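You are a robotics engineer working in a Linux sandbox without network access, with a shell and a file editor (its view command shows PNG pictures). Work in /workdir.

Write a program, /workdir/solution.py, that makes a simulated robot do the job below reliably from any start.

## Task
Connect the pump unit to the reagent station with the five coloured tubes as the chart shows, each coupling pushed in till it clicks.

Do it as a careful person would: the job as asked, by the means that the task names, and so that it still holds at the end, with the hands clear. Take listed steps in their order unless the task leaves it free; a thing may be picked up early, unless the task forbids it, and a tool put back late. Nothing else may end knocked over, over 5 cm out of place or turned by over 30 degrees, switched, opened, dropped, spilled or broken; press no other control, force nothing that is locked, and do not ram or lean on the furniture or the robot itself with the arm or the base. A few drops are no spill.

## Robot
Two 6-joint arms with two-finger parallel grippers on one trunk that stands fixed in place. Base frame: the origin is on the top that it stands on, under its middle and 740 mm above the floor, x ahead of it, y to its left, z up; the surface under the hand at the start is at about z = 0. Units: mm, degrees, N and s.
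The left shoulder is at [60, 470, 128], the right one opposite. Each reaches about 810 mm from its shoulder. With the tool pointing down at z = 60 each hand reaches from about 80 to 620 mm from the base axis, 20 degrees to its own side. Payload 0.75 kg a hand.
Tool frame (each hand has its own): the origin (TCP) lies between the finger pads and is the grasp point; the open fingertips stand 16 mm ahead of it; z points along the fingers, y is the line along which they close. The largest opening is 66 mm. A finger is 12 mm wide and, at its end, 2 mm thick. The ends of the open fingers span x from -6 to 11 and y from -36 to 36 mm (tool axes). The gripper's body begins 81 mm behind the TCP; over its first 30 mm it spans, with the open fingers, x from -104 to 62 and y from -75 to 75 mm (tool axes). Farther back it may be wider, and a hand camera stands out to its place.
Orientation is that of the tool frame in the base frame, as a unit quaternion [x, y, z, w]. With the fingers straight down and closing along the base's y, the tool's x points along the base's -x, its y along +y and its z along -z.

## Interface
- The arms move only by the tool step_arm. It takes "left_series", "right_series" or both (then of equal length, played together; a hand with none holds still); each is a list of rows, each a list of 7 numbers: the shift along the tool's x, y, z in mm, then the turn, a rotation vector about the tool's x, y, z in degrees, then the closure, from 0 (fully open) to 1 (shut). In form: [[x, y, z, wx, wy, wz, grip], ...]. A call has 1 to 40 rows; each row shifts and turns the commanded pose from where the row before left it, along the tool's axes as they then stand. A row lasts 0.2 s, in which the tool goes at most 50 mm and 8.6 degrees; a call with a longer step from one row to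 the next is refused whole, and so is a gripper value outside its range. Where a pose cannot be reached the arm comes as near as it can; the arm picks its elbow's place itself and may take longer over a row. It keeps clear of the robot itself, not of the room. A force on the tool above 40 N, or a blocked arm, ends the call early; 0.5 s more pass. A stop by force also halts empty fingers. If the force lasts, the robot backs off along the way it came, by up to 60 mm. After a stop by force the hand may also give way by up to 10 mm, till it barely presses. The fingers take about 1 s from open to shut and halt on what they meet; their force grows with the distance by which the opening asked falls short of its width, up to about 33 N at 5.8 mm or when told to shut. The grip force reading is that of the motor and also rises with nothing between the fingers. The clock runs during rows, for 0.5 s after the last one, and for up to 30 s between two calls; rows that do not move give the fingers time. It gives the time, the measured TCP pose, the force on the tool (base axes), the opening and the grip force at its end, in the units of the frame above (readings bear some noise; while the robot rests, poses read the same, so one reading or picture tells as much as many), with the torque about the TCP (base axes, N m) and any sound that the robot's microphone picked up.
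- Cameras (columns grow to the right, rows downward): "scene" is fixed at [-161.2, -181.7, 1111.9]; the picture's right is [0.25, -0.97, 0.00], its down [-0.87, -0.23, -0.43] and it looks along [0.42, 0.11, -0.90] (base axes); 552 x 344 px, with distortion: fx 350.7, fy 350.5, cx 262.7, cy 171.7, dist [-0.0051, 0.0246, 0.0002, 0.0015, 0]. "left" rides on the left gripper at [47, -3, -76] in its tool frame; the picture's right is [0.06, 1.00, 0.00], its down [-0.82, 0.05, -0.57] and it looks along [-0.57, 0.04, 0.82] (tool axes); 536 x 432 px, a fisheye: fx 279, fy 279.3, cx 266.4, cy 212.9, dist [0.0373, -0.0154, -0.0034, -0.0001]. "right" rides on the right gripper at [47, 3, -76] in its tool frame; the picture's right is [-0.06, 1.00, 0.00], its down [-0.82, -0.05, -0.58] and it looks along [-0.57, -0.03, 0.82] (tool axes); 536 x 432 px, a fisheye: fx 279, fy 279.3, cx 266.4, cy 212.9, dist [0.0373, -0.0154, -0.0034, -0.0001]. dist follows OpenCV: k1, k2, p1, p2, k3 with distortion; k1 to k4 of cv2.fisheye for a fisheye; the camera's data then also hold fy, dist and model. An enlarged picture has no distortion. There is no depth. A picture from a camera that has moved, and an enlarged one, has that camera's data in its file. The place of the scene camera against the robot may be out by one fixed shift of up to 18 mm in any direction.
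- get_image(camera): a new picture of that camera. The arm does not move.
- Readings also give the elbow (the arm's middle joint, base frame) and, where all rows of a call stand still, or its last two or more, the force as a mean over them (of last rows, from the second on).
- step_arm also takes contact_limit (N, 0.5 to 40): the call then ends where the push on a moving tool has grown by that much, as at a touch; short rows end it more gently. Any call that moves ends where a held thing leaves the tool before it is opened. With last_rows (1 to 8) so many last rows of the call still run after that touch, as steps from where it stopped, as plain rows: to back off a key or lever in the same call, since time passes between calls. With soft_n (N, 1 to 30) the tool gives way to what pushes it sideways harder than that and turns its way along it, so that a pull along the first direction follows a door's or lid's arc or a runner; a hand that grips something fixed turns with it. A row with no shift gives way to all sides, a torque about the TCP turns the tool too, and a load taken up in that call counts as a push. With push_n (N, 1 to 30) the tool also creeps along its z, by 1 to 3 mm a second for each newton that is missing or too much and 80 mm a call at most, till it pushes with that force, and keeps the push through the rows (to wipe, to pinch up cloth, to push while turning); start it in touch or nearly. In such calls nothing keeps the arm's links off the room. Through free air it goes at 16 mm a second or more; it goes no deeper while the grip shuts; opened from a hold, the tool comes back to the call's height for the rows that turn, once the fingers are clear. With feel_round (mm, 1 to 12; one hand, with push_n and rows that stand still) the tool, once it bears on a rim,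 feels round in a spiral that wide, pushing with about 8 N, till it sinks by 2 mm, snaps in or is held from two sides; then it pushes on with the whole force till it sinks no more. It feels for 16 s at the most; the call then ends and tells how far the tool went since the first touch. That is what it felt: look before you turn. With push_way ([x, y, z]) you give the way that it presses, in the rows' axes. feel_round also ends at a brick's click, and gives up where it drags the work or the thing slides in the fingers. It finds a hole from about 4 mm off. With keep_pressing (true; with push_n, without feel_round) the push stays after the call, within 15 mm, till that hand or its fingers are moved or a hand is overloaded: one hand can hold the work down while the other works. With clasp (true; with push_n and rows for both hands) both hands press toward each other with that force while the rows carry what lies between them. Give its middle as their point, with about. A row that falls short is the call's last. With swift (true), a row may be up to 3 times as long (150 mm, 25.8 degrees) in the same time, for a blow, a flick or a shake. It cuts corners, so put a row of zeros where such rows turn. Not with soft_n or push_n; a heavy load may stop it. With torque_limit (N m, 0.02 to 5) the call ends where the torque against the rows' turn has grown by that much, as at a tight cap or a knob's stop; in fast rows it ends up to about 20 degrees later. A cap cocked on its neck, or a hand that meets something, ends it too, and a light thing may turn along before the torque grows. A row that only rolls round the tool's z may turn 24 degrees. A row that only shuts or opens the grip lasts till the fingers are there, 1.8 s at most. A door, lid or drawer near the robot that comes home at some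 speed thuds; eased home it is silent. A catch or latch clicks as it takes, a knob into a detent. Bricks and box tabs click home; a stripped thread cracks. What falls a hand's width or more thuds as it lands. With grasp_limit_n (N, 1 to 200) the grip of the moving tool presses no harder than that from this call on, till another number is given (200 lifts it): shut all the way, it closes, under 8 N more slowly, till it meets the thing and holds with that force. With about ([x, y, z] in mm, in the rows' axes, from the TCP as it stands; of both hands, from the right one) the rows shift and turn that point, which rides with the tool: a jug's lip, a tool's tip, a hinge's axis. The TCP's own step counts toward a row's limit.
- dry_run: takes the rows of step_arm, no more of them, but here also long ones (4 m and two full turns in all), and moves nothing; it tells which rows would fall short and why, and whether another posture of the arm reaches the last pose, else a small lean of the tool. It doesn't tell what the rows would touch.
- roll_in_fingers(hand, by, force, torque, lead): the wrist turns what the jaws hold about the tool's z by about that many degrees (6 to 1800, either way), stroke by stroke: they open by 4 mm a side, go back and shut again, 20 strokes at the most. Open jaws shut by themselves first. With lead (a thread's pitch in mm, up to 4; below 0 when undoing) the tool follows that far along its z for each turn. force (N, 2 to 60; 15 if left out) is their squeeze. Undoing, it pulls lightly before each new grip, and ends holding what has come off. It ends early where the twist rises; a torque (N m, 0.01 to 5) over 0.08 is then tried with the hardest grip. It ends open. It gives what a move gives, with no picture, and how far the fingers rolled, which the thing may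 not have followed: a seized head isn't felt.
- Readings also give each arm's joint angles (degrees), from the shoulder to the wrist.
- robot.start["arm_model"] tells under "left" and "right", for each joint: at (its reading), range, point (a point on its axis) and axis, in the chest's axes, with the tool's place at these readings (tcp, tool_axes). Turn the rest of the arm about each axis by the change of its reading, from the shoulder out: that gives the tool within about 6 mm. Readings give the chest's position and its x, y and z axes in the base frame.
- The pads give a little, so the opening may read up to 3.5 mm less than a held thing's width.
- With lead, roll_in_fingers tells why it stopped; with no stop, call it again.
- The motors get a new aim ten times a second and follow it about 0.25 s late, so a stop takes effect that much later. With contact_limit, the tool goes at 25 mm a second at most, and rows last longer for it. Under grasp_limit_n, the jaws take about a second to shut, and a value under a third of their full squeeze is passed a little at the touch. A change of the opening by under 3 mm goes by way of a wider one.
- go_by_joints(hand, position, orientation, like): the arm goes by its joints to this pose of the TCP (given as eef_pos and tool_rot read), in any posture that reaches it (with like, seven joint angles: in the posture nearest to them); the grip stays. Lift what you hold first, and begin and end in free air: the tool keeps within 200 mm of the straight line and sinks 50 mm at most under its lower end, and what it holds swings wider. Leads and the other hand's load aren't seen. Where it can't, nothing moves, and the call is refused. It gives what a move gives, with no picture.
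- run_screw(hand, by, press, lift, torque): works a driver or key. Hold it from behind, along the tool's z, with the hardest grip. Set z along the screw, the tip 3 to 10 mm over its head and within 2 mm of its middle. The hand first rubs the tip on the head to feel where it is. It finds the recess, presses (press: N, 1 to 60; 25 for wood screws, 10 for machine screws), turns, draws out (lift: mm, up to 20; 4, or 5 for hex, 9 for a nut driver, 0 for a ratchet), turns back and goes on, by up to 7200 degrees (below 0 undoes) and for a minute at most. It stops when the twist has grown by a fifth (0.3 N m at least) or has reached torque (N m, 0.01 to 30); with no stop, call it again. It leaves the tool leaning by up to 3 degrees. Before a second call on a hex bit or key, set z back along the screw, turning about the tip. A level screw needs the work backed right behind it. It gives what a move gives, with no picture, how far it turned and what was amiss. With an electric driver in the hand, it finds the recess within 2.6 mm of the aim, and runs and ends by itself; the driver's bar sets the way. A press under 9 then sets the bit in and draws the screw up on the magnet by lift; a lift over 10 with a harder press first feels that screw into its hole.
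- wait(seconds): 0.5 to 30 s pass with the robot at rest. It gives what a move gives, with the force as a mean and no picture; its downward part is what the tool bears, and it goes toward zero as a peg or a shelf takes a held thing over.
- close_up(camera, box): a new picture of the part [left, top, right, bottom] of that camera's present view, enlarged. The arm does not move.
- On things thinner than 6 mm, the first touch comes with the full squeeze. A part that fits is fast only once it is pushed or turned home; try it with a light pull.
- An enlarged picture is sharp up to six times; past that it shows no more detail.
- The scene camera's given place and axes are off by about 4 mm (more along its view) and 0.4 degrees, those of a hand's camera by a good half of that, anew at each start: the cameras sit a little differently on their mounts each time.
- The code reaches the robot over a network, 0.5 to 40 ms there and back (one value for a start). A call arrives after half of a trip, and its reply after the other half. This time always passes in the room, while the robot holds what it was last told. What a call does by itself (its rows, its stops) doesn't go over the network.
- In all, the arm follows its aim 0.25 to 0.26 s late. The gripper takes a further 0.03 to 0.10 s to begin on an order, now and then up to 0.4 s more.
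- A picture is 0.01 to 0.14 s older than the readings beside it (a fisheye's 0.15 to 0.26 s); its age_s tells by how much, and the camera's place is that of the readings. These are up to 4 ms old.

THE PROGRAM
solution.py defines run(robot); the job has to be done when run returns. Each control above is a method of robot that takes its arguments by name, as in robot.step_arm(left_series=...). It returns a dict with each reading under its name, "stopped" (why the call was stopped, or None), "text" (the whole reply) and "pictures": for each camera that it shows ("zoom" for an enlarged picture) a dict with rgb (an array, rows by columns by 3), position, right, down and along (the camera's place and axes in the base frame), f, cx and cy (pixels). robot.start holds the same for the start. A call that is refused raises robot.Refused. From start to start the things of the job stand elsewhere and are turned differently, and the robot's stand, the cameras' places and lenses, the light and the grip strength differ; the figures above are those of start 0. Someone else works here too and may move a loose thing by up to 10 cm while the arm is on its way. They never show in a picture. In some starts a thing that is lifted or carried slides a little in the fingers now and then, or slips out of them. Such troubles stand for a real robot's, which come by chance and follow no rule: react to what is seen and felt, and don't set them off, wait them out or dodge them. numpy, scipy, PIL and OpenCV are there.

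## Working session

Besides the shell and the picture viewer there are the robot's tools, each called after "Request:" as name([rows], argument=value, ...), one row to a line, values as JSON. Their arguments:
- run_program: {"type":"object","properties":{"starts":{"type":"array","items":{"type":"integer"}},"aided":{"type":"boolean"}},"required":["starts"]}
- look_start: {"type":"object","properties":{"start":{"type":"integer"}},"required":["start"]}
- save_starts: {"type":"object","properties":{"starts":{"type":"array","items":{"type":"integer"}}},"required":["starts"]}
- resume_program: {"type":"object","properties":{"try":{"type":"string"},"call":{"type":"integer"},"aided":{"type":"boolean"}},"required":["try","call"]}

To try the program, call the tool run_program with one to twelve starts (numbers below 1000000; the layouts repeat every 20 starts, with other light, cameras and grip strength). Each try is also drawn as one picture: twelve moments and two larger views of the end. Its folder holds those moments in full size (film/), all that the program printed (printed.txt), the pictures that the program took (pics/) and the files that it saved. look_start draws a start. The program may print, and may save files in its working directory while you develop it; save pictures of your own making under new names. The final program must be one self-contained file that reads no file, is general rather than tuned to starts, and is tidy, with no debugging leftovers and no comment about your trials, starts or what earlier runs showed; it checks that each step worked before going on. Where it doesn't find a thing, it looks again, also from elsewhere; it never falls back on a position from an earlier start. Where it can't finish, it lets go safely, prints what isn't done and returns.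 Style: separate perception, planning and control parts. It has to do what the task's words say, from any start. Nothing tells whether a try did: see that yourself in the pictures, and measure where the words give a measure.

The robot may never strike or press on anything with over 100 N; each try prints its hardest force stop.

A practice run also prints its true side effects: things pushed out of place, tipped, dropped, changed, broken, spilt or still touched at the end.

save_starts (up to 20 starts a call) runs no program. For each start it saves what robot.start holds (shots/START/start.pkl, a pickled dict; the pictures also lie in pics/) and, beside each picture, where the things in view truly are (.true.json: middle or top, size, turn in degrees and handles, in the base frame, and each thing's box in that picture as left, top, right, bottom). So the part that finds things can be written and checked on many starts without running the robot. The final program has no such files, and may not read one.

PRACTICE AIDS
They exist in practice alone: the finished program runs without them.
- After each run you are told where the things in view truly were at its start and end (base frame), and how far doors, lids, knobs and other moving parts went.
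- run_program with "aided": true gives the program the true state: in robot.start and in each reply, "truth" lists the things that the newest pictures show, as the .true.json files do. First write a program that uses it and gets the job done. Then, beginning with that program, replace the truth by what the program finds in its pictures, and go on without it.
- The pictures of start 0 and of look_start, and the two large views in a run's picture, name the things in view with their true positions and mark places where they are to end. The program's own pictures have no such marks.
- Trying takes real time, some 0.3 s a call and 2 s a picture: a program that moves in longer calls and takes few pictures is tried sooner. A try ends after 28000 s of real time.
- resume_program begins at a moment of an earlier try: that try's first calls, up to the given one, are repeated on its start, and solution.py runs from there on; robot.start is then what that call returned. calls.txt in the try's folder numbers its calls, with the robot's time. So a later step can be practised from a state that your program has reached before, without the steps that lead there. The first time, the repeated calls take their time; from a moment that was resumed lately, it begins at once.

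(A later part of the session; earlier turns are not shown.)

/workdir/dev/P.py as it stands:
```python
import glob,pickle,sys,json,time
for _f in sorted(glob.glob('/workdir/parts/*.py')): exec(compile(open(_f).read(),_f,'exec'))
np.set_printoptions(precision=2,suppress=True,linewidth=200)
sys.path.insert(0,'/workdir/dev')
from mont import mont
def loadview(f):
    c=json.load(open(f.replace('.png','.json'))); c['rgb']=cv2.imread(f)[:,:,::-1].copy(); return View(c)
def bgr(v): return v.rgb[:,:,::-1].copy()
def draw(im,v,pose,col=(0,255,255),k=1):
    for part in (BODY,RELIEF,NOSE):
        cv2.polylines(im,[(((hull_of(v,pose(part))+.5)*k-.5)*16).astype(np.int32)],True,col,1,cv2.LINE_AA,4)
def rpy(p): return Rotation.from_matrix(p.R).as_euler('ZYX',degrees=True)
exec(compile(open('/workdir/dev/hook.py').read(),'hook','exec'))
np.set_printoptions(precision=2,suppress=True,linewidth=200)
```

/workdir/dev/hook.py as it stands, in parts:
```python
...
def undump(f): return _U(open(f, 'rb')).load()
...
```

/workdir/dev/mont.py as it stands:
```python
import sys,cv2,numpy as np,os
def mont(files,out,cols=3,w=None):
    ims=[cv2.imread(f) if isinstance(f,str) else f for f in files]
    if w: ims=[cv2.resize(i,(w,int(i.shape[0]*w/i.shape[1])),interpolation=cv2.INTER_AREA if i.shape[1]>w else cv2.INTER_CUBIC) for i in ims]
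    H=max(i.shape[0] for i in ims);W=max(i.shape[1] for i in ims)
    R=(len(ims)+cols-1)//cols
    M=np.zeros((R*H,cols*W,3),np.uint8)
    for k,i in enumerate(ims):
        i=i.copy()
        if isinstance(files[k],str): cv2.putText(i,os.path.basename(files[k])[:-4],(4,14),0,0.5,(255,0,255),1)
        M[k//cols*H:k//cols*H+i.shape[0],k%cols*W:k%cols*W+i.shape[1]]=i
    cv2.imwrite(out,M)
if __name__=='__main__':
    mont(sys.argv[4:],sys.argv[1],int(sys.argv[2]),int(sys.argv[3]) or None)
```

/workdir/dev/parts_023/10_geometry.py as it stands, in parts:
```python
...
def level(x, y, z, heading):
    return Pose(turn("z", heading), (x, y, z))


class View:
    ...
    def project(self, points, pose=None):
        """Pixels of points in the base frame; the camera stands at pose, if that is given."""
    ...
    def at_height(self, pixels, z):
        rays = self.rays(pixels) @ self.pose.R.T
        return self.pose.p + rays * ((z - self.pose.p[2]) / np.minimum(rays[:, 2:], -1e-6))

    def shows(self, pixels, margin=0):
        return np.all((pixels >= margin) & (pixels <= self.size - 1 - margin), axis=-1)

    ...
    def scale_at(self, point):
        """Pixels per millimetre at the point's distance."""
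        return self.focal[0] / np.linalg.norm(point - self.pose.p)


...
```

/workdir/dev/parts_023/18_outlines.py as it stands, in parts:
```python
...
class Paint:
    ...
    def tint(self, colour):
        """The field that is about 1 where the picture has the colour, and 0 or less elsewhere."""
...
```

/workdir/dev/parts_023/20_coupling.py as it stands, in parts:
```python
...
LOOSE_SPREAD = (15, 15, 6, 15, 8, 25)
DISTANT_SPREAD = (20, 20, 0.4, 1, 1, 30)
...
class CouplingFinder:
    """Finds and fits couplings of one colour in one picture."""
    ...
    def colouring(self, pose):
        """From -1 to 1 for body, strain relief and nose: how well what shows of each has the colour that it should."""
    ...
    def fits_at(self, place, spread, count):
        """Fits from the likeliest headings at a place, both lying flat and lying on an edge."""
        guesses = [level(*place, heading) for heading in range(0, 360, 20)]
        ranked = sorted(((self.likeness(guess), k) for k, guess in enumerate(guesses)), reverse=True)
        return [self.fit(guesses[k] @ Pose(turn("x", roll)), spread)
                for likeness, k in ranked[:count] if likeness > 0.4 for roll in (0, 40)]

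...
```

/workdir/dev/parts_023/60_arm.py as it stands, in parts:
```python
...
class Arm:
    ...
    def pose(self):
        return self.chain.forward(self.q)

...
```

View /workdir/v/a.png

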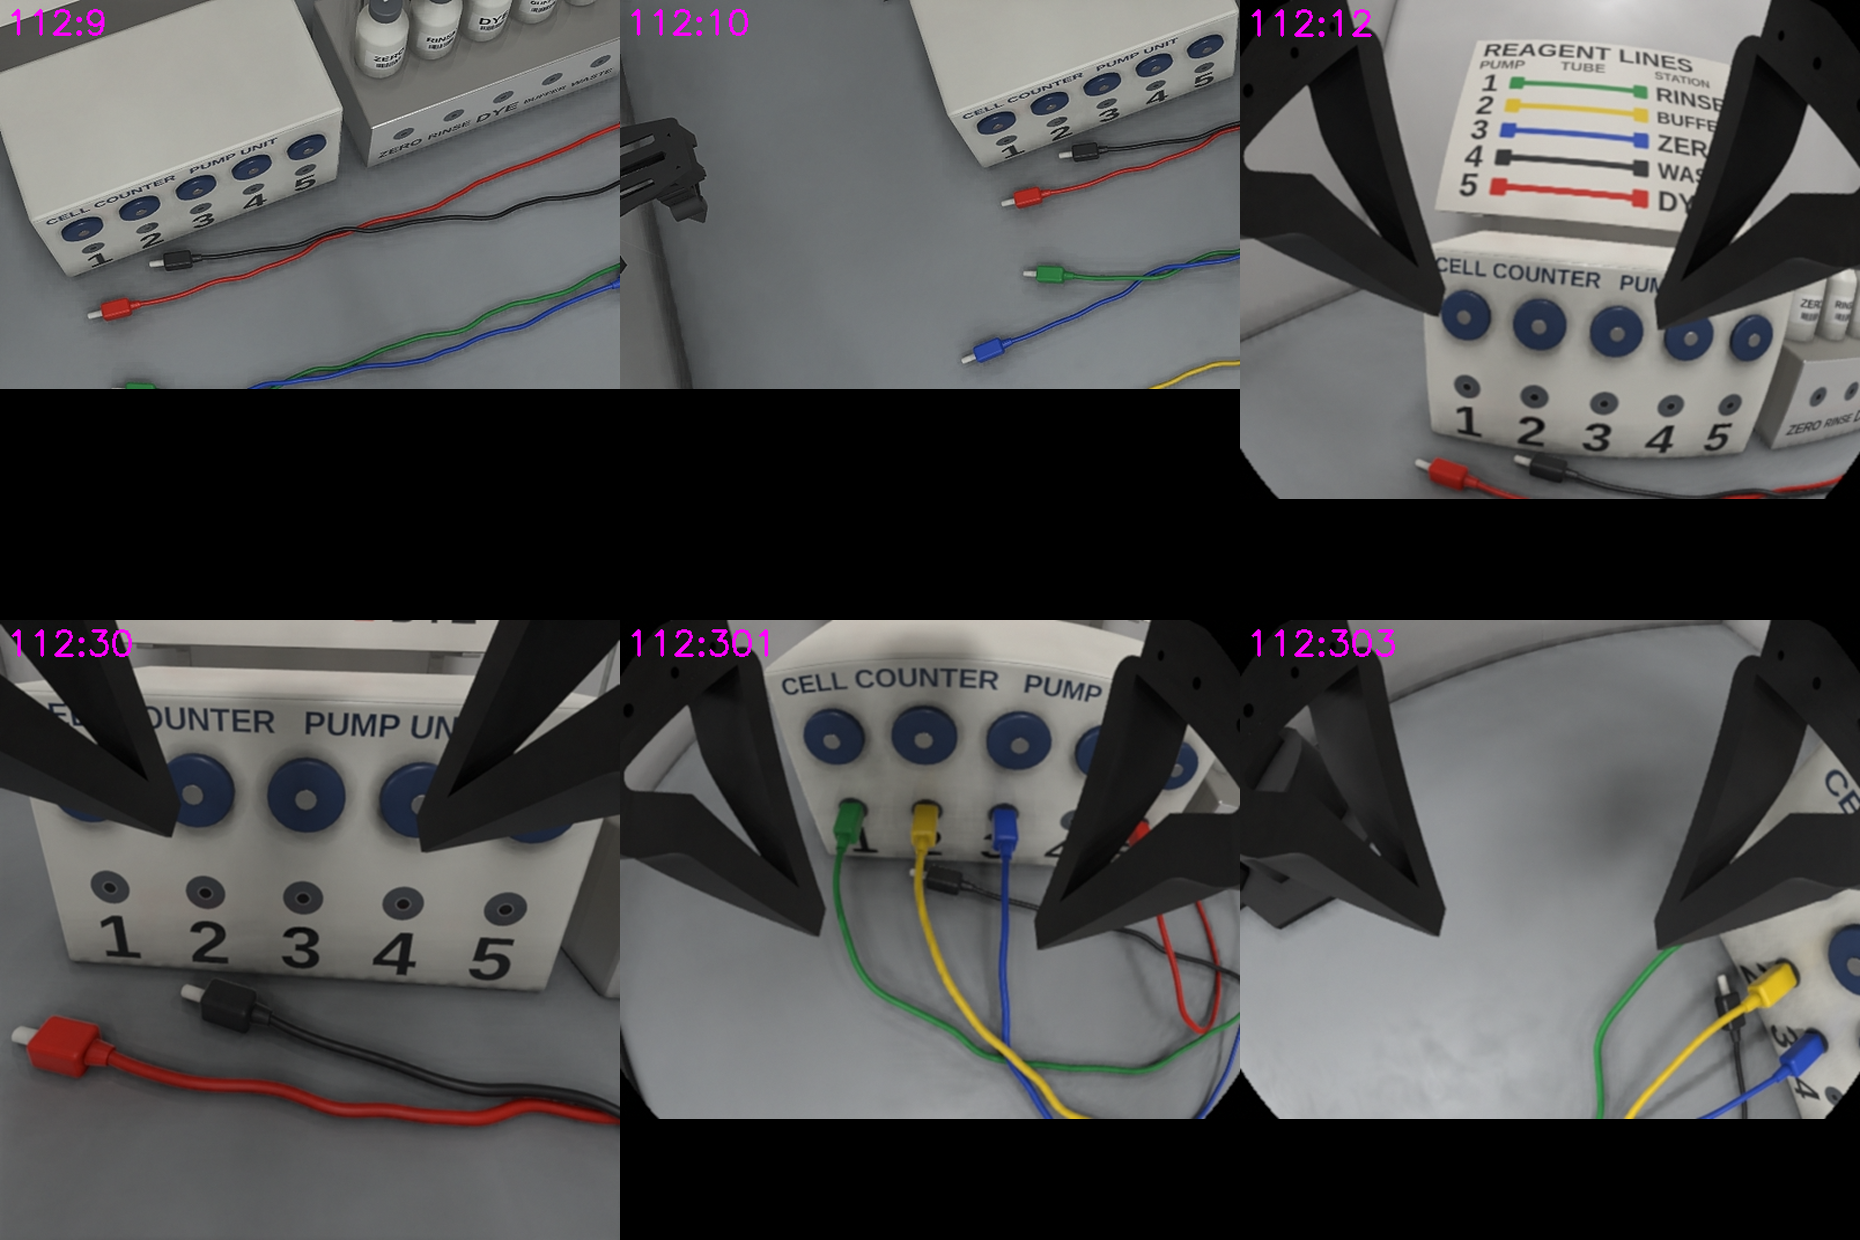

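```bash
cd /workdir && cat parts/40_cal*; cat > dev/x5.py <<'E'
exec(open('/workdir/dev/P.py').read())
L=undump('runs/023_start112/log.pkl'); out=[]
for e in L:
    if e['kind']=='view' and e['call'] in (9,10,12,14,16,30,79,80,81):
        v=e['view']; F=CouplingFinder(v,'black'); true=level(336,149,8,80)
        px=v.project(true.p[None])
        if not v.shows(px)[0]: continue
        depth = cv2.distanceTransform((F.tint[..., 0] > 0.45).astype(np.uint8), cv2.DIST_L2, 5)
        x,y=px[0].astype(int); r=int(25*v.scale_at(true.p))
        sub=depth[max(y-r,0):y+r,max(x-r,0):x+r]
        fits=F.fits_at(v.at_height(np.array(np.unravel_index(sub.argmax(),sub.shape))[None,::-1]+[max(x-r,0),max(y-r,0)],8)[0],DISTANT_SPREAD if e['arm'] is None else LOOSE_SPREAD,3)
        print(e['call'],'radius',sub.max()/v.scale_at(true.p),[(round(f.score,2),f.pose.p.round(),round(f.pose.heading),f.support.round(1),f.found[2],F.colouring(f.pose).round(1)) for f in fits][:3])
        r*=3; t=np.clip(F.tint[...,0]*200,0,255).astype(np.uint8); out+= [np.hstack([bgr(v)[max(y-r,0):y+r,max(x-r,0):x+r],cv2.cvtColor(t,cv2.COLOR_GRAY2BGR)[max(y-r,0):y+r,max(x-r,0):x+r]])]
mont(out,'v/a.png',3,560)
E
python3 dev/x5.py
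```

```text
# ---------------------------------------------------------------- perception: one frame for all cameras

WORK_AREA = np.array([[-60.0, -530.0], [540.0, 530.0]])
ARM_FEET = np.array([[60.0, 470.0], [60.0, -470.0]])
FOOT_RADIUS = 100.0
POLE_RADIUS = 48.0


def on_open_table(points):
    xy = points[..., :2]
    inside = np.all((xy > WORK_AREA[0]) & (xy < WORK_AREA[1]), axis=-1) & (np.linalg.norm(xy, axis=-1) > POLE_RADIUS)
    return inside & (np.linalg.norm(xy[..., None, :] - ARM_FEET, axis=-1).min(-1) > FOOT_RADIUS - 20)


class Sighting:
    """A thing seen by a camera: its place in that camera's axes, and how sure its distance is."""

    def __init__(self, arm, view, thing, local, distance_known):
        self.arm, self.view, self.thing = arm, view, thing
        self.way, self.distance = unit(local), np.linalg.norm(local)
        self.distance_weight = 1 / (1 + 0.02 * self.distance) if distance_known else 0.0


class Calibration:
    """Finds the joints' offsets, the scene camera's shift and the two units' places from shared sightings."""

    def __init__(self, arms, scene):
        self.arms, self.scene = arms, scene
        self.scene_shift = np.zeros(6)
        self.couplings = {}
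        self.units = {}
        self.sightings = []
        self.ring_views = []

    def add_view(self, view, arm=None):
        spread = (20, 20, 15, 3, 3, 30) if arm else DISTANT_SPREAD
        for colour in COLOURS:
            for fit in CouplingFinder(view, colour).find(on_open_table, spread, 0.85)[:2]:
                key = (colour, fit.pose.p[1] > 0)
                self.couplings.setdefault(key, level(*fit.pose.p[:2], BODY_HALF[2], fit.pose.heading))
                self.sightings.append(Sighting(arm, view, key, view.pose.inv()(fit.pose.p), arm is not None))
        if arm:
            self.ring_views.append((arm, view, view.rays(ring_centres(view))))

    def camera(self, arm, view):
        if arm is None:
            return self.scene.nudged(self.scene_shift) @ view.in_lens
        return arm.chain.forward(view.angles + arm.offsets) @ arm.camera @ view.in_lens

    def place_of(self, thing):
        if thing in self.couplings:
            return self.couplings[thing].p
        return self.units[thing[0]](port_place(thing[1]))

    def pack(self):
        units = [[*pose.p, pose.heading] for pose in self.units.values()]
        couplings = [pose.p[:2] for pose in self.couplings.values()]
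        return np.concatenate([self.scene_shift, *(arm.offsets for arm in self.arms), *couplings, *units])

    def unpack(self, x):
        values = iter(x)

        def take(count):
            return np.fromiter(values, float, count)

        self.scene_shift = take(6)
        for arm in self.arms:
            arm.offsets = take(6)
        self.couplings = {key: Pose(pose.R, (*take(2), BODY_HALF[2])) for key, pose in self.couplings.items()}
        self.units = {name: level(*take(4)) for name in self.units}

    def misses(self):
        cameras, misses = {}, []
        for s in self.sightings:
            if id(s.view) not in cameras:
                cameras[id(s.view)] = self.camera(s.arm, s.view).inv()
            local = cameras[id(s.view)](self.place_of(s.thing))
            along = local @ s.way
            across = (local - along * s.way) / (0.6 + 0.003 * s.distance if s.arm else 0.6)
            misses.append(across + s.way * (along - s.distance) * s.distance_weight)
        return np.reshape(misses, (-1, 3))

    def adjust(self):
        spread = np.r_[10, 10, 10, 0.4, 0.4, 0.4, np.tile([1.5, 1.0, 1.2, 3.5, 2.0, 2.5], len(self.arms))]
        start = self.pack()

        def residuals(x):
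            self.unpack(x)
            misses = self.misses()
            damped = misses / (1 + (misses**2).sum(1, keepdims=True) / tolerance**2) ** 0.35
            heights = [(pose.p[2] - PORT_HEIGHT) / 2 for pose in self.units.values()]
            return np.r_[damped.ravel(), heights, x[:len(spread)] / spread, (x - start)[len(spread):] / 100]

        x = start
        for tolerance in (20.0, 2.5):
            x = least_squares(residuals, x, max_nfev=12, diff_step=None, xtol=1e-4).x
        self.unpack(x)

    def find_units(self):
        """Look for two rows of five evenly spaced rings; the left one is the pump's. Tells whether both were found."""
        seen = []
        for arm, view, rays in self.ring_views:
            camera = self.camera(arm, view)
            for ray in rays:
                way = camera.R @ ray
                if way[2] < -0.1:
                    distance = (PORT_HEIGHT - camera.p[2]) / way[2]
                    seen.append((arm, view, ray * distance, camera.p + way * distance))
        rows = port_rows(np.array([s[3] for s in seen]).reshape(-1, 3))
        if len(rows) < 2:
            return False
        self.units = dict(zip(("pump", "station"), sorted(rows[:2], key=lambda row: -row.p[1])))
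        self.sightings = [s for s in self.sightings if s.thing in self.couplings]
        for arm, view, local, place in seen:
            for thing in itertools.product(self.units, range(5)):
                miss = place - self.place_of(thing)
                if abs(miss[1]) < 18 and abs(miss[0]) < 25:
                    self.sightings.append(Sighting(arm, view, thing, local, False))
        return True

    def solve(self):
        """Fit everything to the sightings so far. Tells whether both units were found."""
        self.adjust()
        found = self.find_units()
        self.adjust()
        return found
9 radius 16.292167873405973 [(np.float64(0.35), array([338., 148.,   8.]), 16, array([0.3, 0.3, 0.4]), np.int64(17), array([1. , 0.6, 0.9])), (np.float64(0.34), array([339., 149.,   8.]), 15, array([0.4, 0.3, 0.3]), np.int64(15), array([1. , 0.7, 1. ])), (0.0, array([338., 149.,   8.]), -142, array([0.3, 0.4, 0.2]), np.int64(12), array([ 1. ,  0.9, -0.7]))]
10 radius 16.018077274565414 [(np.float64(0.32), array([339., 148.,   8.]), 17, array([0.4, 0.3, 0.3]), np.int64(13), array([1. , 0.7, 0.9])), (np.float64(0.35), array([339., 149.,   8.]), 16, array([0.4, 0.4, 0.3]), np.int64(14), array([1. , 0.8, 1. ])), (0.0, array([338., 149.,   8.]), -140, array([0.4, 0.4, 0.2]), np.int64(10), array([ 1. ,  0.9, -0.7]))]
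12 radius 20.67835668584471 [(np.float64(0.84), array([340., 148.,   9.]), 75, array([0.8, 0.5, 1. ]), np.int64(61), array([1., 1., 1.])), (np.float64(0.84), array([340., 148.,   8.]), 75, array([0.8, 0.5, 1. ]), np.int64(61), array([1., 1., 1.])), (0.0, array([341., 148.,   6.]), -105, array([0.7, 0.4, 0.4]), np.int64(26), array([ 1. ,  0.2, -1. ]))]
14 radius 13.320378443251853 [(np.float64(0.44), array([333., 132.,  15.]), -84, array([0.5, 0.5, 0.4]), np.int64(23), array([1. , 1. , 0.1])), (np.float64(0.45), array([326., 127.,  21.]), -91, array([0.5, 0.6, 0.4]), np.int64(23), array([1. , 1. , 0.1])), (0.0, array([321., 129.,  25.]), -90, array([0.7, 0.1, 0.3]), np.int64(17), array([ 1. , -0.7, -0.1]))]
16 radius 18.871223977535966 [(np.float64(0.35), array([319., 126.,  24.]), -108, array([0.4, 0.7, 0.3]), np.int64(17), array([ 1. ,  0.2, -0.3])), (np.float64(0.3), array([319., 123.,  24.]), -101, array([0.3, 0.8, 0.2]), np.int64(15), array([1. , 1. , 0.2])), (0.0, array([316., 126.,  27.]), -97, array([0.6, 0.4, 0.3]), np.int64(22), array([ 1. ,  0.7, -0.5]))]
30 radius 38.93846109415695 [(0.0, array([309., 126.,  31.]), 99, array([0.1, 0.7, 0.5]), np.int64(60), array([ 1.,  1., -1.])), (0.0, array([309., 126.,  32.]), 102, array([0.2, 0.8, 0.5]), np.int64(60), array([ 1.,  1., -1.])), (0.0, array([329., 130.,   4.]), -122, array([0.3, 0.1, 0.3]), np.int64(26), array([ 1.,  1., -1.]))]
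80 radius 16.823820636601145 [(np.float64(0.37), array([340., 143.,   8.]), 18, array([0.4, 0.3, 0.3]), np.int64(13), array([1. , 0.6, 0.8])), (np.float64(0.36), array([339., 144.,   9.]), 16, array([0.4, 0.4, 0.4]), np.int64(14), array([1. , 0.6, 1. ])), (0.0, array([339., 140.,   8.]), -137, array([0.3, 0.5, 0.3]), np.int64(12), array([ 1. ,  1. , -0.8]))]
```

View /workdir/v/a.png

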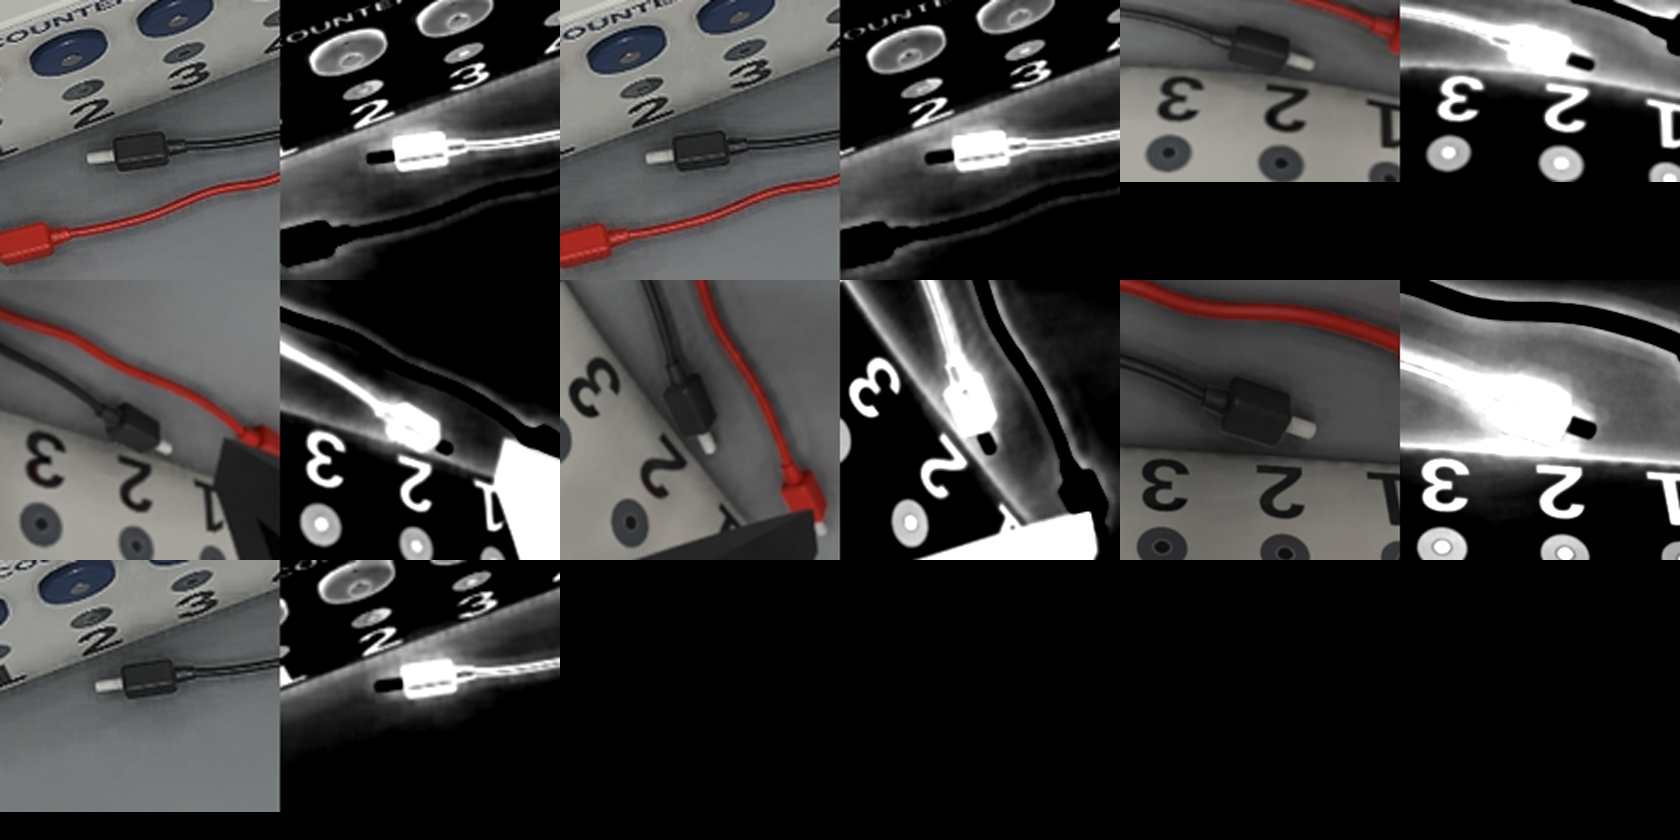

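```bash
cd /workdir && ls parts dev runs | head -150 && wc -l parts/* solution.py
```

```text
dev:
P.py
an1.py
base.py
build.sh
cal.pkl
cal.py
cal2.py
dims.py
e1.py
e2.py
e3.py
fing.pkl
fing.py
geo.py
hook.py
hook_old_tail.txt
kin0.py
last.py
main.py
mkset.py
mont.py
parts_016
parts_017
parts_018
parts_023
pick.py
replay.py
run.py
set16.pkl
sim.py
state.py
state.sh
steps.py
story.py
t1.py
t10.py
t11.py
t12.py
t13.py
t14.py
t15.py
t16.py
t17.py
t18.py
t19.py
t2.py
t20.py
t21.py
t22.py
t23.py
t24.py
t25.py
t26.py
t27.py
t28.py
t29.py
t3.py
t30.py
t4.py
t5.py
t6.py
t7.py
t8.py
t9.py
t_cal.py
t_fing.py
t_route.py
x1.py
x2.py
x3.py
x4.py
x5.py

parts:
00_head.py
10_geometry.py
15_kinematics.py
18_outlines.py
20_coupling.py
25_fingers.py
30_ports.py
35_chart.py
40_calibration.py
50_room.py
52_routes.py
54_grasps.py
60_arm.py
70_survey.py
80_handling.py
90_job.py

runs:
002_start1
003_start8
004_start8
005_start8
006_start10
006_start13
006_start19
006_start8
007_start8
008_start8
009_start8
010_start8
011_start8
012_start0
012_start1
012_start10
012_start11
012_start2
012_start3
012_start4
012_start5
012_start6
012_start7
012_start8
012_start9
013_start8
014_start8
015_start1
016_start0
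016_start12
016_start13
016_start14
016_start15
016_start16
016_start3
016_start5
016_start7
016_start9
017_start10
017_start2
017_start4
017_start6
017_start8
018_start0
018_start11
018_start17
018_start18
018_start19
018_start5
018_start7
018_start9
019_start17
020_start17
021_start11
022_start11
023_start101
023_start103
    10 parts/00_head.py
   124 parts/10_geometry.py
    52 parts/15_kinematics.py
   131 parts/18_outlines.py
   163 parts/20_coupling.py
    35 parts/25_fingers.py
    71 parts/30_ports.py
    63 parts/35_chart.py
   126 parts/40_calibration.py
    77 parts/50_room.py
   101 parts/52_routes.py
   135 parts/54_grasps.py
   163 parts/60_arm.py
   111 parts/70_survey.py
   237 parts/80_handling.py
   170 parts/90_job.py
  1879 solution.py
  3648 total
```

```bash
cd /workdir && cat parts/90_job*
```

```text
# ---------------------------------------------------------------- the job

ATTEMPTS = 6
PORT_LOOKS = [((-70, 0, 70), 25), ((-95, 0, 70), 0), ((-70, 35, 70), 25), ((-70, -35, 70), 25)]


class End:
    """One end of a tube: its port, the arm that works it, and where its coupling was last seen."""

    def __init__(self, colour, arm, port, pose):
        self.colour, self.arm, self.port, self.pose = colour, arm, port, pose
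        self.other = None
        self.plugged = False
        self.failures = 0
        self.shifts = 0
        self.failed_grasps = []
        self.empty_places = []

    def __str__(self):
        return f"the {self.colour} coupling for the {UNIT_OF[self.arm.name]}"

    @property
    def anchor(self):
        return self.other.port.p if self.other.plugged else None

    def may_lie_at(self, pose):
        """Whether a coupling of this colour at the pose is another one than that of the tube's other end."""
        return self.other.plugged or self.other.pose is None or np.linalg.norm(pose.p - self.other.pose.p) > 40

    def was_sought_at(self, pose):
        return any(np.linalg.norm(pose.p - place) < 20 for place in self.empty_places)


def assign(ends, poses):
    """Give the open ends of one tube, left before right, the poses found for its couplings, the surest of which come first."""
    if len(ends) == 1 or len(poses) > 1:
        for end, pose in zip(ends, sorted(poses[:len(ends)], key=lambda pose: -pose.p[1])):
            end.pose = pose
    elif poses:
        ends[int(poses[0].p[1] < 0)].pose = poses[0]


class Job:
    def __init__(self, robot):
        self.room = Room()
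        self.arms = [Arm(robot, name, self.room) for name in UNIT_OF]
        self.overhead = Overhead(robot)
        self.units = {}
        self.ends = []

    def prepare(self):
        calibration, faces = survey(self.arms, self.overhead, self.room)
        self.units = calibration.units
        chart = study_chart(self.arms, self.units, faces)
        for colour in COLOURS:
            pair = [End(colour, arm, self.units[name] @ Pose(None, port_place(chart[name][colour])),
                        calibration.couplings.get((colour, arm.side > 0))) for arm, name in zip(self.arms, UNIT_OF.values())]
            pair[0].other, pair[1].other = pair[1], pair[0]
            self.ends += pair

    def open_ends(self):
        return [end for end in self.ends if not end.plugged]

    def others(self, end):
        return [other.pose for other in self.open_ends() if other is not end and other.pose is not None]

    def look_from_above(self):
        """Find the loose couplings anew with the scene camera; both arms are parked."""
        views = self.overhead.tiles()
        for colour in COLOURS:
            ends = [end for end in self.open_ends() if end.colour == colour]
            fits = distinct(fit for view in views if ends
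                            for fit in CouplingFinder(view, colour).find(in_plain_view(self.room, view), DISTANT_SPREAD))
            assign(ends, [fit.pose for fit in fits if not any(end.was_sought_at(fit.pose) for end in ends)])

    def grasp_for(self, end, pose):
        return choose_grasp(end.arm, pose, end.port, self.others(end), end.failed_grasps, end.shifts >= 2)

    def next_end(self):
        """Couplings close to the units go first, since plugged-in tubes would be in the way of grasping them.

        Those that are hemmed in by others, or that have given trouble, wait."""
        def delay(end):
            if end.pose is None:
                return 300.0
            grasp, _ = self.grasp_for(end, end.pose)
            if grasp is None:
                return 600.0
            return min(box.distance(end.pose.p) for box in self.room.units) + 25 * grasp.crowding(end.pose, self.others(end))

        waiting = [end for end in self.open_ends() if end.failures < ATTEMPTS]
        return min(waiting, key=lambda end: delay(end) + 40 * end.failures, default=None)

    def connect(self, end):
        """Plug one end in; if it cannot be held well for that where it lies, first move it to a better place."""
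        arm = end.arm
        if end.pose is None:
            end.pose = search(arm, end.colour, end.port.p[0], end.may_lie_at)
        for _ in range(3):
            end.pose, grasp, direct = hover_over(arm, end.colour, end.pose, functools.partial(self.grasp_for, end))
            end.failed_grasps.append(grasp)
            pick_up(arm, end.colour, grasp, end.pose)
            if not direct or arm.opening < WIDEST_HOLD:
                end.failed_grasps.clear()
            if direct and arm.opening < WIDEST_HOLD and plug_in(arm, end.colour, grasp, end.port, end.anchor):
                end.plugged = True
                self.room.add_plug(end.port)
                release(arm, end.port)
                return
            self.shift(end, grasp)
        raise Lost("three grasps have not got it into its port")

    def shift(self, end, grasp):
        """Lay the held coupling down where it can be grasped well: by turns near by and in front of its port."""
        arm = end.arm
        check_hold(arm, grasp)
        spot = choose_spot(arm, grasp, arm.pose @ grasp.grip.inv(), end.port, self.others(end), end.anchor, end.shifts % 2)
        end.shifts += 1
        put_down(arm, grasp, spot, end.anchor)
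        end.pose = spot

    def work_on(self, end):
        try:
            self.connect(end)
            park(end.arm)
        except (Lost, Blocked) as trouble:
            print(f"Trouble with {end}: {trouble}")
            end.failures += 1
            if isinstance(trouble, Unseen):
                end.empty_places.append(end.pose.p)
                end.pose = None
            retire(end.arm)

    def has_come_out(self, end, view):
        """Whether the scene camera's view and closer looks from the hand all fail to show the coupling in its port."""
        if is_seated(view, end.colour, end.port):
            return False
        looks = []
        for position, pitch in PORT_LOOKS:
            with contextlib.suppress(Blocked):
                end.arm.travel(end.port @ hand_pose(position, 0, pitch), opening=FULL_OPENING)
                looks.append(is_seated(end.arm.look(seat_of(end.port).p, 70), end.colour, end.port))
            if any(looks):
                break
        retire(end.arm)
        return bool(looks) and not any(looks)

    def inspect(self):
        """Look at all plugged-in ends; those that have come out are open again. Tells whether all were in place."""
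        out = []
        for arm in self.arms:
            view = self.overhead.look(self.units[UNIT_OF[arm.name]]([(x, y, 0) for x in (-70, 30) for y in (-150, 150)]))
            out += [end for end in self.ends if end.arm is arm and end.plugged and self.has_come_out(end, view)]
        for end in out:
            print(f"Trouble with {end}: it is no longer in its port")
            end.plugged, end.pose = False, None
            end.failures += 1
            self.room.remove_plug(end.port)
        return not out

    def step(self):
        """Do the next piece of work. Tells whether there was any."""
        end = self.next_end()
        if end:
            self.work_on(end)
        elif self.inspect():
            return False
        if self.open_ends():
            self.look_from_above()
        return True
```

```bash
cd /workdir && cat parts/80_handling*
```

```text
# ---------------------------------------------------------------- skills: handling a coupling

WIDEST_HOLD = 17.0
CARRY_HEIGHTS = (70, 125)
GENTLE_STOP = 25.0
ENTERED, SEATED = 4.5, 14.0
LOOK_GAP, LOOK_DROP = 30.0, 7.0
PUSHES = (5.0, 10.0, 15.0, 20.0, 25.0, 30.0)
CENTRING = 1.5
TEST_PULL = 7.0
AIMS = [(0, 0, 0), (0, 0, 0), (0, 0, -1), (0, 0, 1), (0, 1, 0), (0, -1, 0)]
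SIGHT_LINE = np.array([1.0, 0.0, -0.4])
NOSE_POINT = np.array([NOSE_TIP, 0.0, 0.0])
COUPLING_POINTS = box_points(COUPLING_LOW, COUPLING_HIGH)


class Lost(Exception):
    """A coupling is not where it was expected, or not in the hand as it should be."""


class Unseen(Lost):
    """A loose coupling does not show where it was expected."""


def in_plain_view(room, view):
    return lambda places: on_open_table(places) & ~room.hides(places, view.pose.p)


def loose_in_view(arm, colour):
    view = arm.look()
    return [fit.pose for fit in CouplingFinder(view, colour).find(in_plain_view(arm.room, view), LOOSE_SPREAD)]


def loose_near(arm, colour, guess):
    """A close look at a loose coupling: its pose, None if it is not there, or the guess if the fingers hide that place."""
    view = arm.look(guess.p, 110)
    finder = CouplingFinder(view, colour)
    seen = finder.near(guess, in_plain_view(arm.room, view))
    return guess if seen is None and finder.in_sight(guess) < 0.5 else seen


def spot_coupling(arm, colour, guess):
    """Where the hand's camera sees a loose coupling: at the guessed pose, or else anywhere round it."""
    seen = loose_near(arm, colour, guess)
    if seen is not None and seen is not guess:
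        return seen
    near = [pose for pose in loose_in_view(arm, colour) if np.linalg.norm(pose.p - guess.p) < 160]
    if not near:
        raise Unseen("it is not to be seen where it lay")
    return min(near, key=lambda pose: np.linalg.norm(pose.p - guess.p))


def search(arm, colour, face, wanted):
    """Look over the table from several places for a loose coupling whose pose is a wanted one."""
    for x, y, heading, pitch in ((face - 120, 150, 0, 0), (face - 120, 250, 60, -15), (260, 400, 0, -20), (170, 200, 90, 0),
                                 (200, 150, 0, -45), (face - 120, 0, 0, 0), (200, 0, 0, -45)):
        with contextlib.suppress(Blocked):
            arm.travel(own_side(arm, (x, y, 150), heading, pitch), opening=FULL_OPENING)
            for pose in filter(wanted, loose_in_view(arm, colour)):
                return pose
    raise Lost("it was not found")


def differs(a, b, shift, degrees):
    return np.linalg.norm(a.p - b.p) > shift or abs(wrap(a.heading - b.heading)) > degrees


def hover_over(arm, colour, coupling, choose):
    """Bring the open hand over a coupling, and choose the grasp anew for as long as it is not as it was thought to lie.

    Gives the coupling's pose, the grasp, and whether it can be plugged in from that grasp."""
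    for _ in range(4):
        grasp, direct = choose(coupling)
        if grasp is None:
            raise Blocked("there is no way to grasp it")
        arm.travel(grasp.at(coupling, HOVER), opening=grasp.opening)
        planned, coupling = coupling, spot_coupling(arm, colour, coupling)
        if not differs(planned, coupling, 15, 12):
            grasp_now, direct_now = choose(coupling)
            if grasp_now is not None and grasp_now.is_like(grasp) and abs(grasp_now.pitch - grasp.pitch) < 20:
                return coupling, grasp_now, direct_now
            if approach(arm, grasp, coupling, -2.0) is not None and abs(roll_of(coupling) - roll_of(planned)) < 20:
                return coupling, grasp, direct
    raise Lost("it does not keep its place")


def pick_up(arm, colour, grasp, coupling):
    """Come down on a coupling by sight from above it, shut the fingers and lift it."""
    arm.move(grasp.at(coupling, 18), speed=90.0, opening=grasp.opening)
    seen = loose_near(arm, colour, coupling)
    if seen is None or differs(coupling, seen, 8, 10):
        raise Lost("it is no longer where the fingers are coming down")
    arm.settle(grasp.at(seen, 18), 2.0)
    arm.move(grasp.at(seen), speed=25.0, touching=True, contact_limit=GENTLE_STOP)
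    arm.settle(grasp.at(seen), 1.3, 2, touching=True)
    arm.grip(0)
    if arm.opening < grasp.least_width:
        raise Lost("the fingers missed it")
    arm.move(grasp.at(seen, HOVER), speed=100.0)
    check_hold(arm, grasp)


def check_hold(arm, grasp):
    if arm.opening < grasp.least_width:
        raise Lost("it slipped out")


def put_down(arm, grasp, spot, anchor):
    arm.travel(grasp.at(spot, HOVER), CARRY_HEIGHTS, grasp.grip.inv()(COUPLING_POINTS), anchor, speed=130.0)
    check_hold(arm, grasp)
    arm.move(grasp.at(spot, 20), speed=100.0)
    with contextlib.suppress(Blocked):
        arm.move(grasp.at(spot, 4), speed=25.0, touching=True, contact_limit=GENTLE_STOP)
    arm.grip(30)
    arm.move(grasp.at(spot, HOVER), speed=120.0)


def tool_for(port, held, gap):
    """The tool's pose that puts a held coupling's nose on a port's axis, this far before the face."""
    axis = held.R[:, 0]
    across = unit(np.array([0, 1, 0]) - axis * axis[1])
    squared = Pose(np.column_stack([axis, across, np.cross(axis, across)]), held.p)
    return port @ Pose(None, (-NOSE_TIP - gap, 0, 0)) @ squared.inv()


def nose_in(port, arm, held):
    """Where the nose's tip is in the port's frame; its x is the depth to which it has entered."""
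    return (port.inv() @ arm.pose @ held)(NOSE_POINT)


def take_sight(arm, colour, port, held):
    """See the held coupling and its port in one picture, from a little below so that the one does not hide the other.

    Gives the port's pose and the coupling's in the tool; or None if either does not show, or if the hand
    has no room to push the coupling home as it holds it."""
    for drop in (LOOK_DROP, 2 * LOOK_DROP):
        arm.settle(tool_for(port, held, LOOK_GAP).shifted(-UP * drop), 3.0)
        view = arm.look([port.p, (arm.pose @ held).p], 70)
        coupling = CouplingFinder(view, colour).in_fingers(view.tool @ held)
        if coupling is not None:
            held = view.tool.inv() @ coupling
            seen = refit_port(view, port, finger_hulls(view) + [hull_of(view, coupling(part)) for part in (BODY, NOSE)])
            if seen is not None:
                return (seen, held) if arm.has_room_at(tool_for(seen, held, -SEATED), arm.opening, 0.0) else None
    return None


def line_up(arm, port, held):
    """Bring the nose close before the hole, in short steps that make up for the joints' friction."""
    arm.move(tool_for(port, held, 14), speed=60.0)
    for gap in (7.0, 4.0, 3.5, 3.0, 2.5, 2.0):
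        arm.move(tool_for(port, held, gap), speed=30.0)
        if gap < 5 and np.linalg.norm(nose_in(port, arm, held)[1:]) < 0.7:
            break


def clicked(reply):
    return any(line.startswith("heard") and ("snap" in line or "click" in line) for line in reply["text"].splitlines())


def push_home(arm, port, held):
    """Push the coupling in with a growing force till it clicks, and try it with a light pull.

    The hand is steered back to the line on which the nose has entered, since a cocked coupling jams.
    Tells whether the coupling is fast, and the depth that the nose reached."""
    arm.move(tool_for(port, held, -3), speed=25.0, touching=True)
    track, heard = [nose_in(port, arm, held)], False
    for force in PUSHES:
        strayed = track[-1] - track[:2][-1]
        q = arm.chain.inverse(arm.pose.shifted(port.R[:, 0] * min(5.0, SEATED - track[-1][0])), arm.q)
        heard = clicked(arm.press(q, port.p, port.R @ np.r_[force, -CENTRING * strayed[1:]]))
        track.append(nose_in(port, arm, held))
        depth = track[-1][0]
        if heard:
            break
        if depth < (ENTERED if force > PUSHES[0] else 0.5):
            return False, depth
    home = arm.q
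    arm.press(home, port.p, -port.R[:, 0] * TEST_PULL)
    holds = nose_in(port, arm, held)[0] > depth - 2
    arm.press(home, port.p, np.zeros(3))
    return heard and holds, depth


def plug_in(arm, colour, grasp, port, anchor):
    """Carry the held coupling to its port and push it in till it clicks. Tells whether it did; the hand keeps hold.

    Where the nose meets the face tells how far off the distances in the picture are, and the next aim allows for that."""
    held, misjudged = grasp.held(), 0.0
    arrivals = [tool_for(port, held, LOOK_GAP).shifted(UP * up) for up in (20, 10, 0, -LOOK_DROP)]
    arrival = next((pose for pose in arrivals if arm.has_room_at(pose, arm.opening, 2.0)), arrivals[-1])
    try:
        arm.travel(arrival, CARRY_HEIGHTS, held(COUPLING_POINTS), anchor, speed=150.0)
    except Blocked:
        return False
    for aim in AIMS:
        sight = take_sight(arm, colour, port, held)
        check_hold(arm, grasp)
        if sight is None:
            break
        seen, held = sight
        target = seen @ Pose(None, aim + misjudged * SIGHT_LINE)
        line_up(arm, target, held)
        fast, depth = push_home(arm, target, held)
        if fast:
            return True
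        if depth < ENTERED:
            misjudged = np.clip(misjudged + 0.6 * (depth - 1), -4, 3)
        arm.move(tool_for(target, held, 10), speed=60.0)
    arm.withdraw([UP * up - port.R[:, 0] * back for back, up in ((10, 25), (0, 15), (0, 5))], 60.0)
    return False


def release(arm, port):
    arm.grip(32)
    arm.withdraw([UP * up - port.R[:, 0] * back for back, up in ((30, 45), (15, 35), (5, 28), (5, 20))])


def retire(arm):
    """Let go, draw the hand back from wherever it was stopped, and park it."""
    arm.grip(max(32, arm.opening))
    retreats = [(30, 25), (0, 40), (20, 0), (0, 20)]
    for k in range(len(retreats)):
        with contextlib.suppress(Blocked):
            arm.withdraw([UP * up - arm.pose.R[:, 2] * back for back, up in retreats[k:]])
            return park(arm)
    park(arm)


def seat_of(port):
    return port @ Pose(None, (-BODY_HALF[0], 0, 0))


def is_seated(view, colour, port):
    finder = CouplingFinder(view, colour)
    fits = (finder.fit(seat_of(port) @ Pose(turn("x", roll)), (4, 3, 3, 10, 1.5, 1.5)) for roll in (0, 45))
    return any(fit.support[0] > 0.65 and fit.found[0] >= 20 and np.linalg.norm(seat_of(port).p - fit.pose.p) < 7 for fit in fits)
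```

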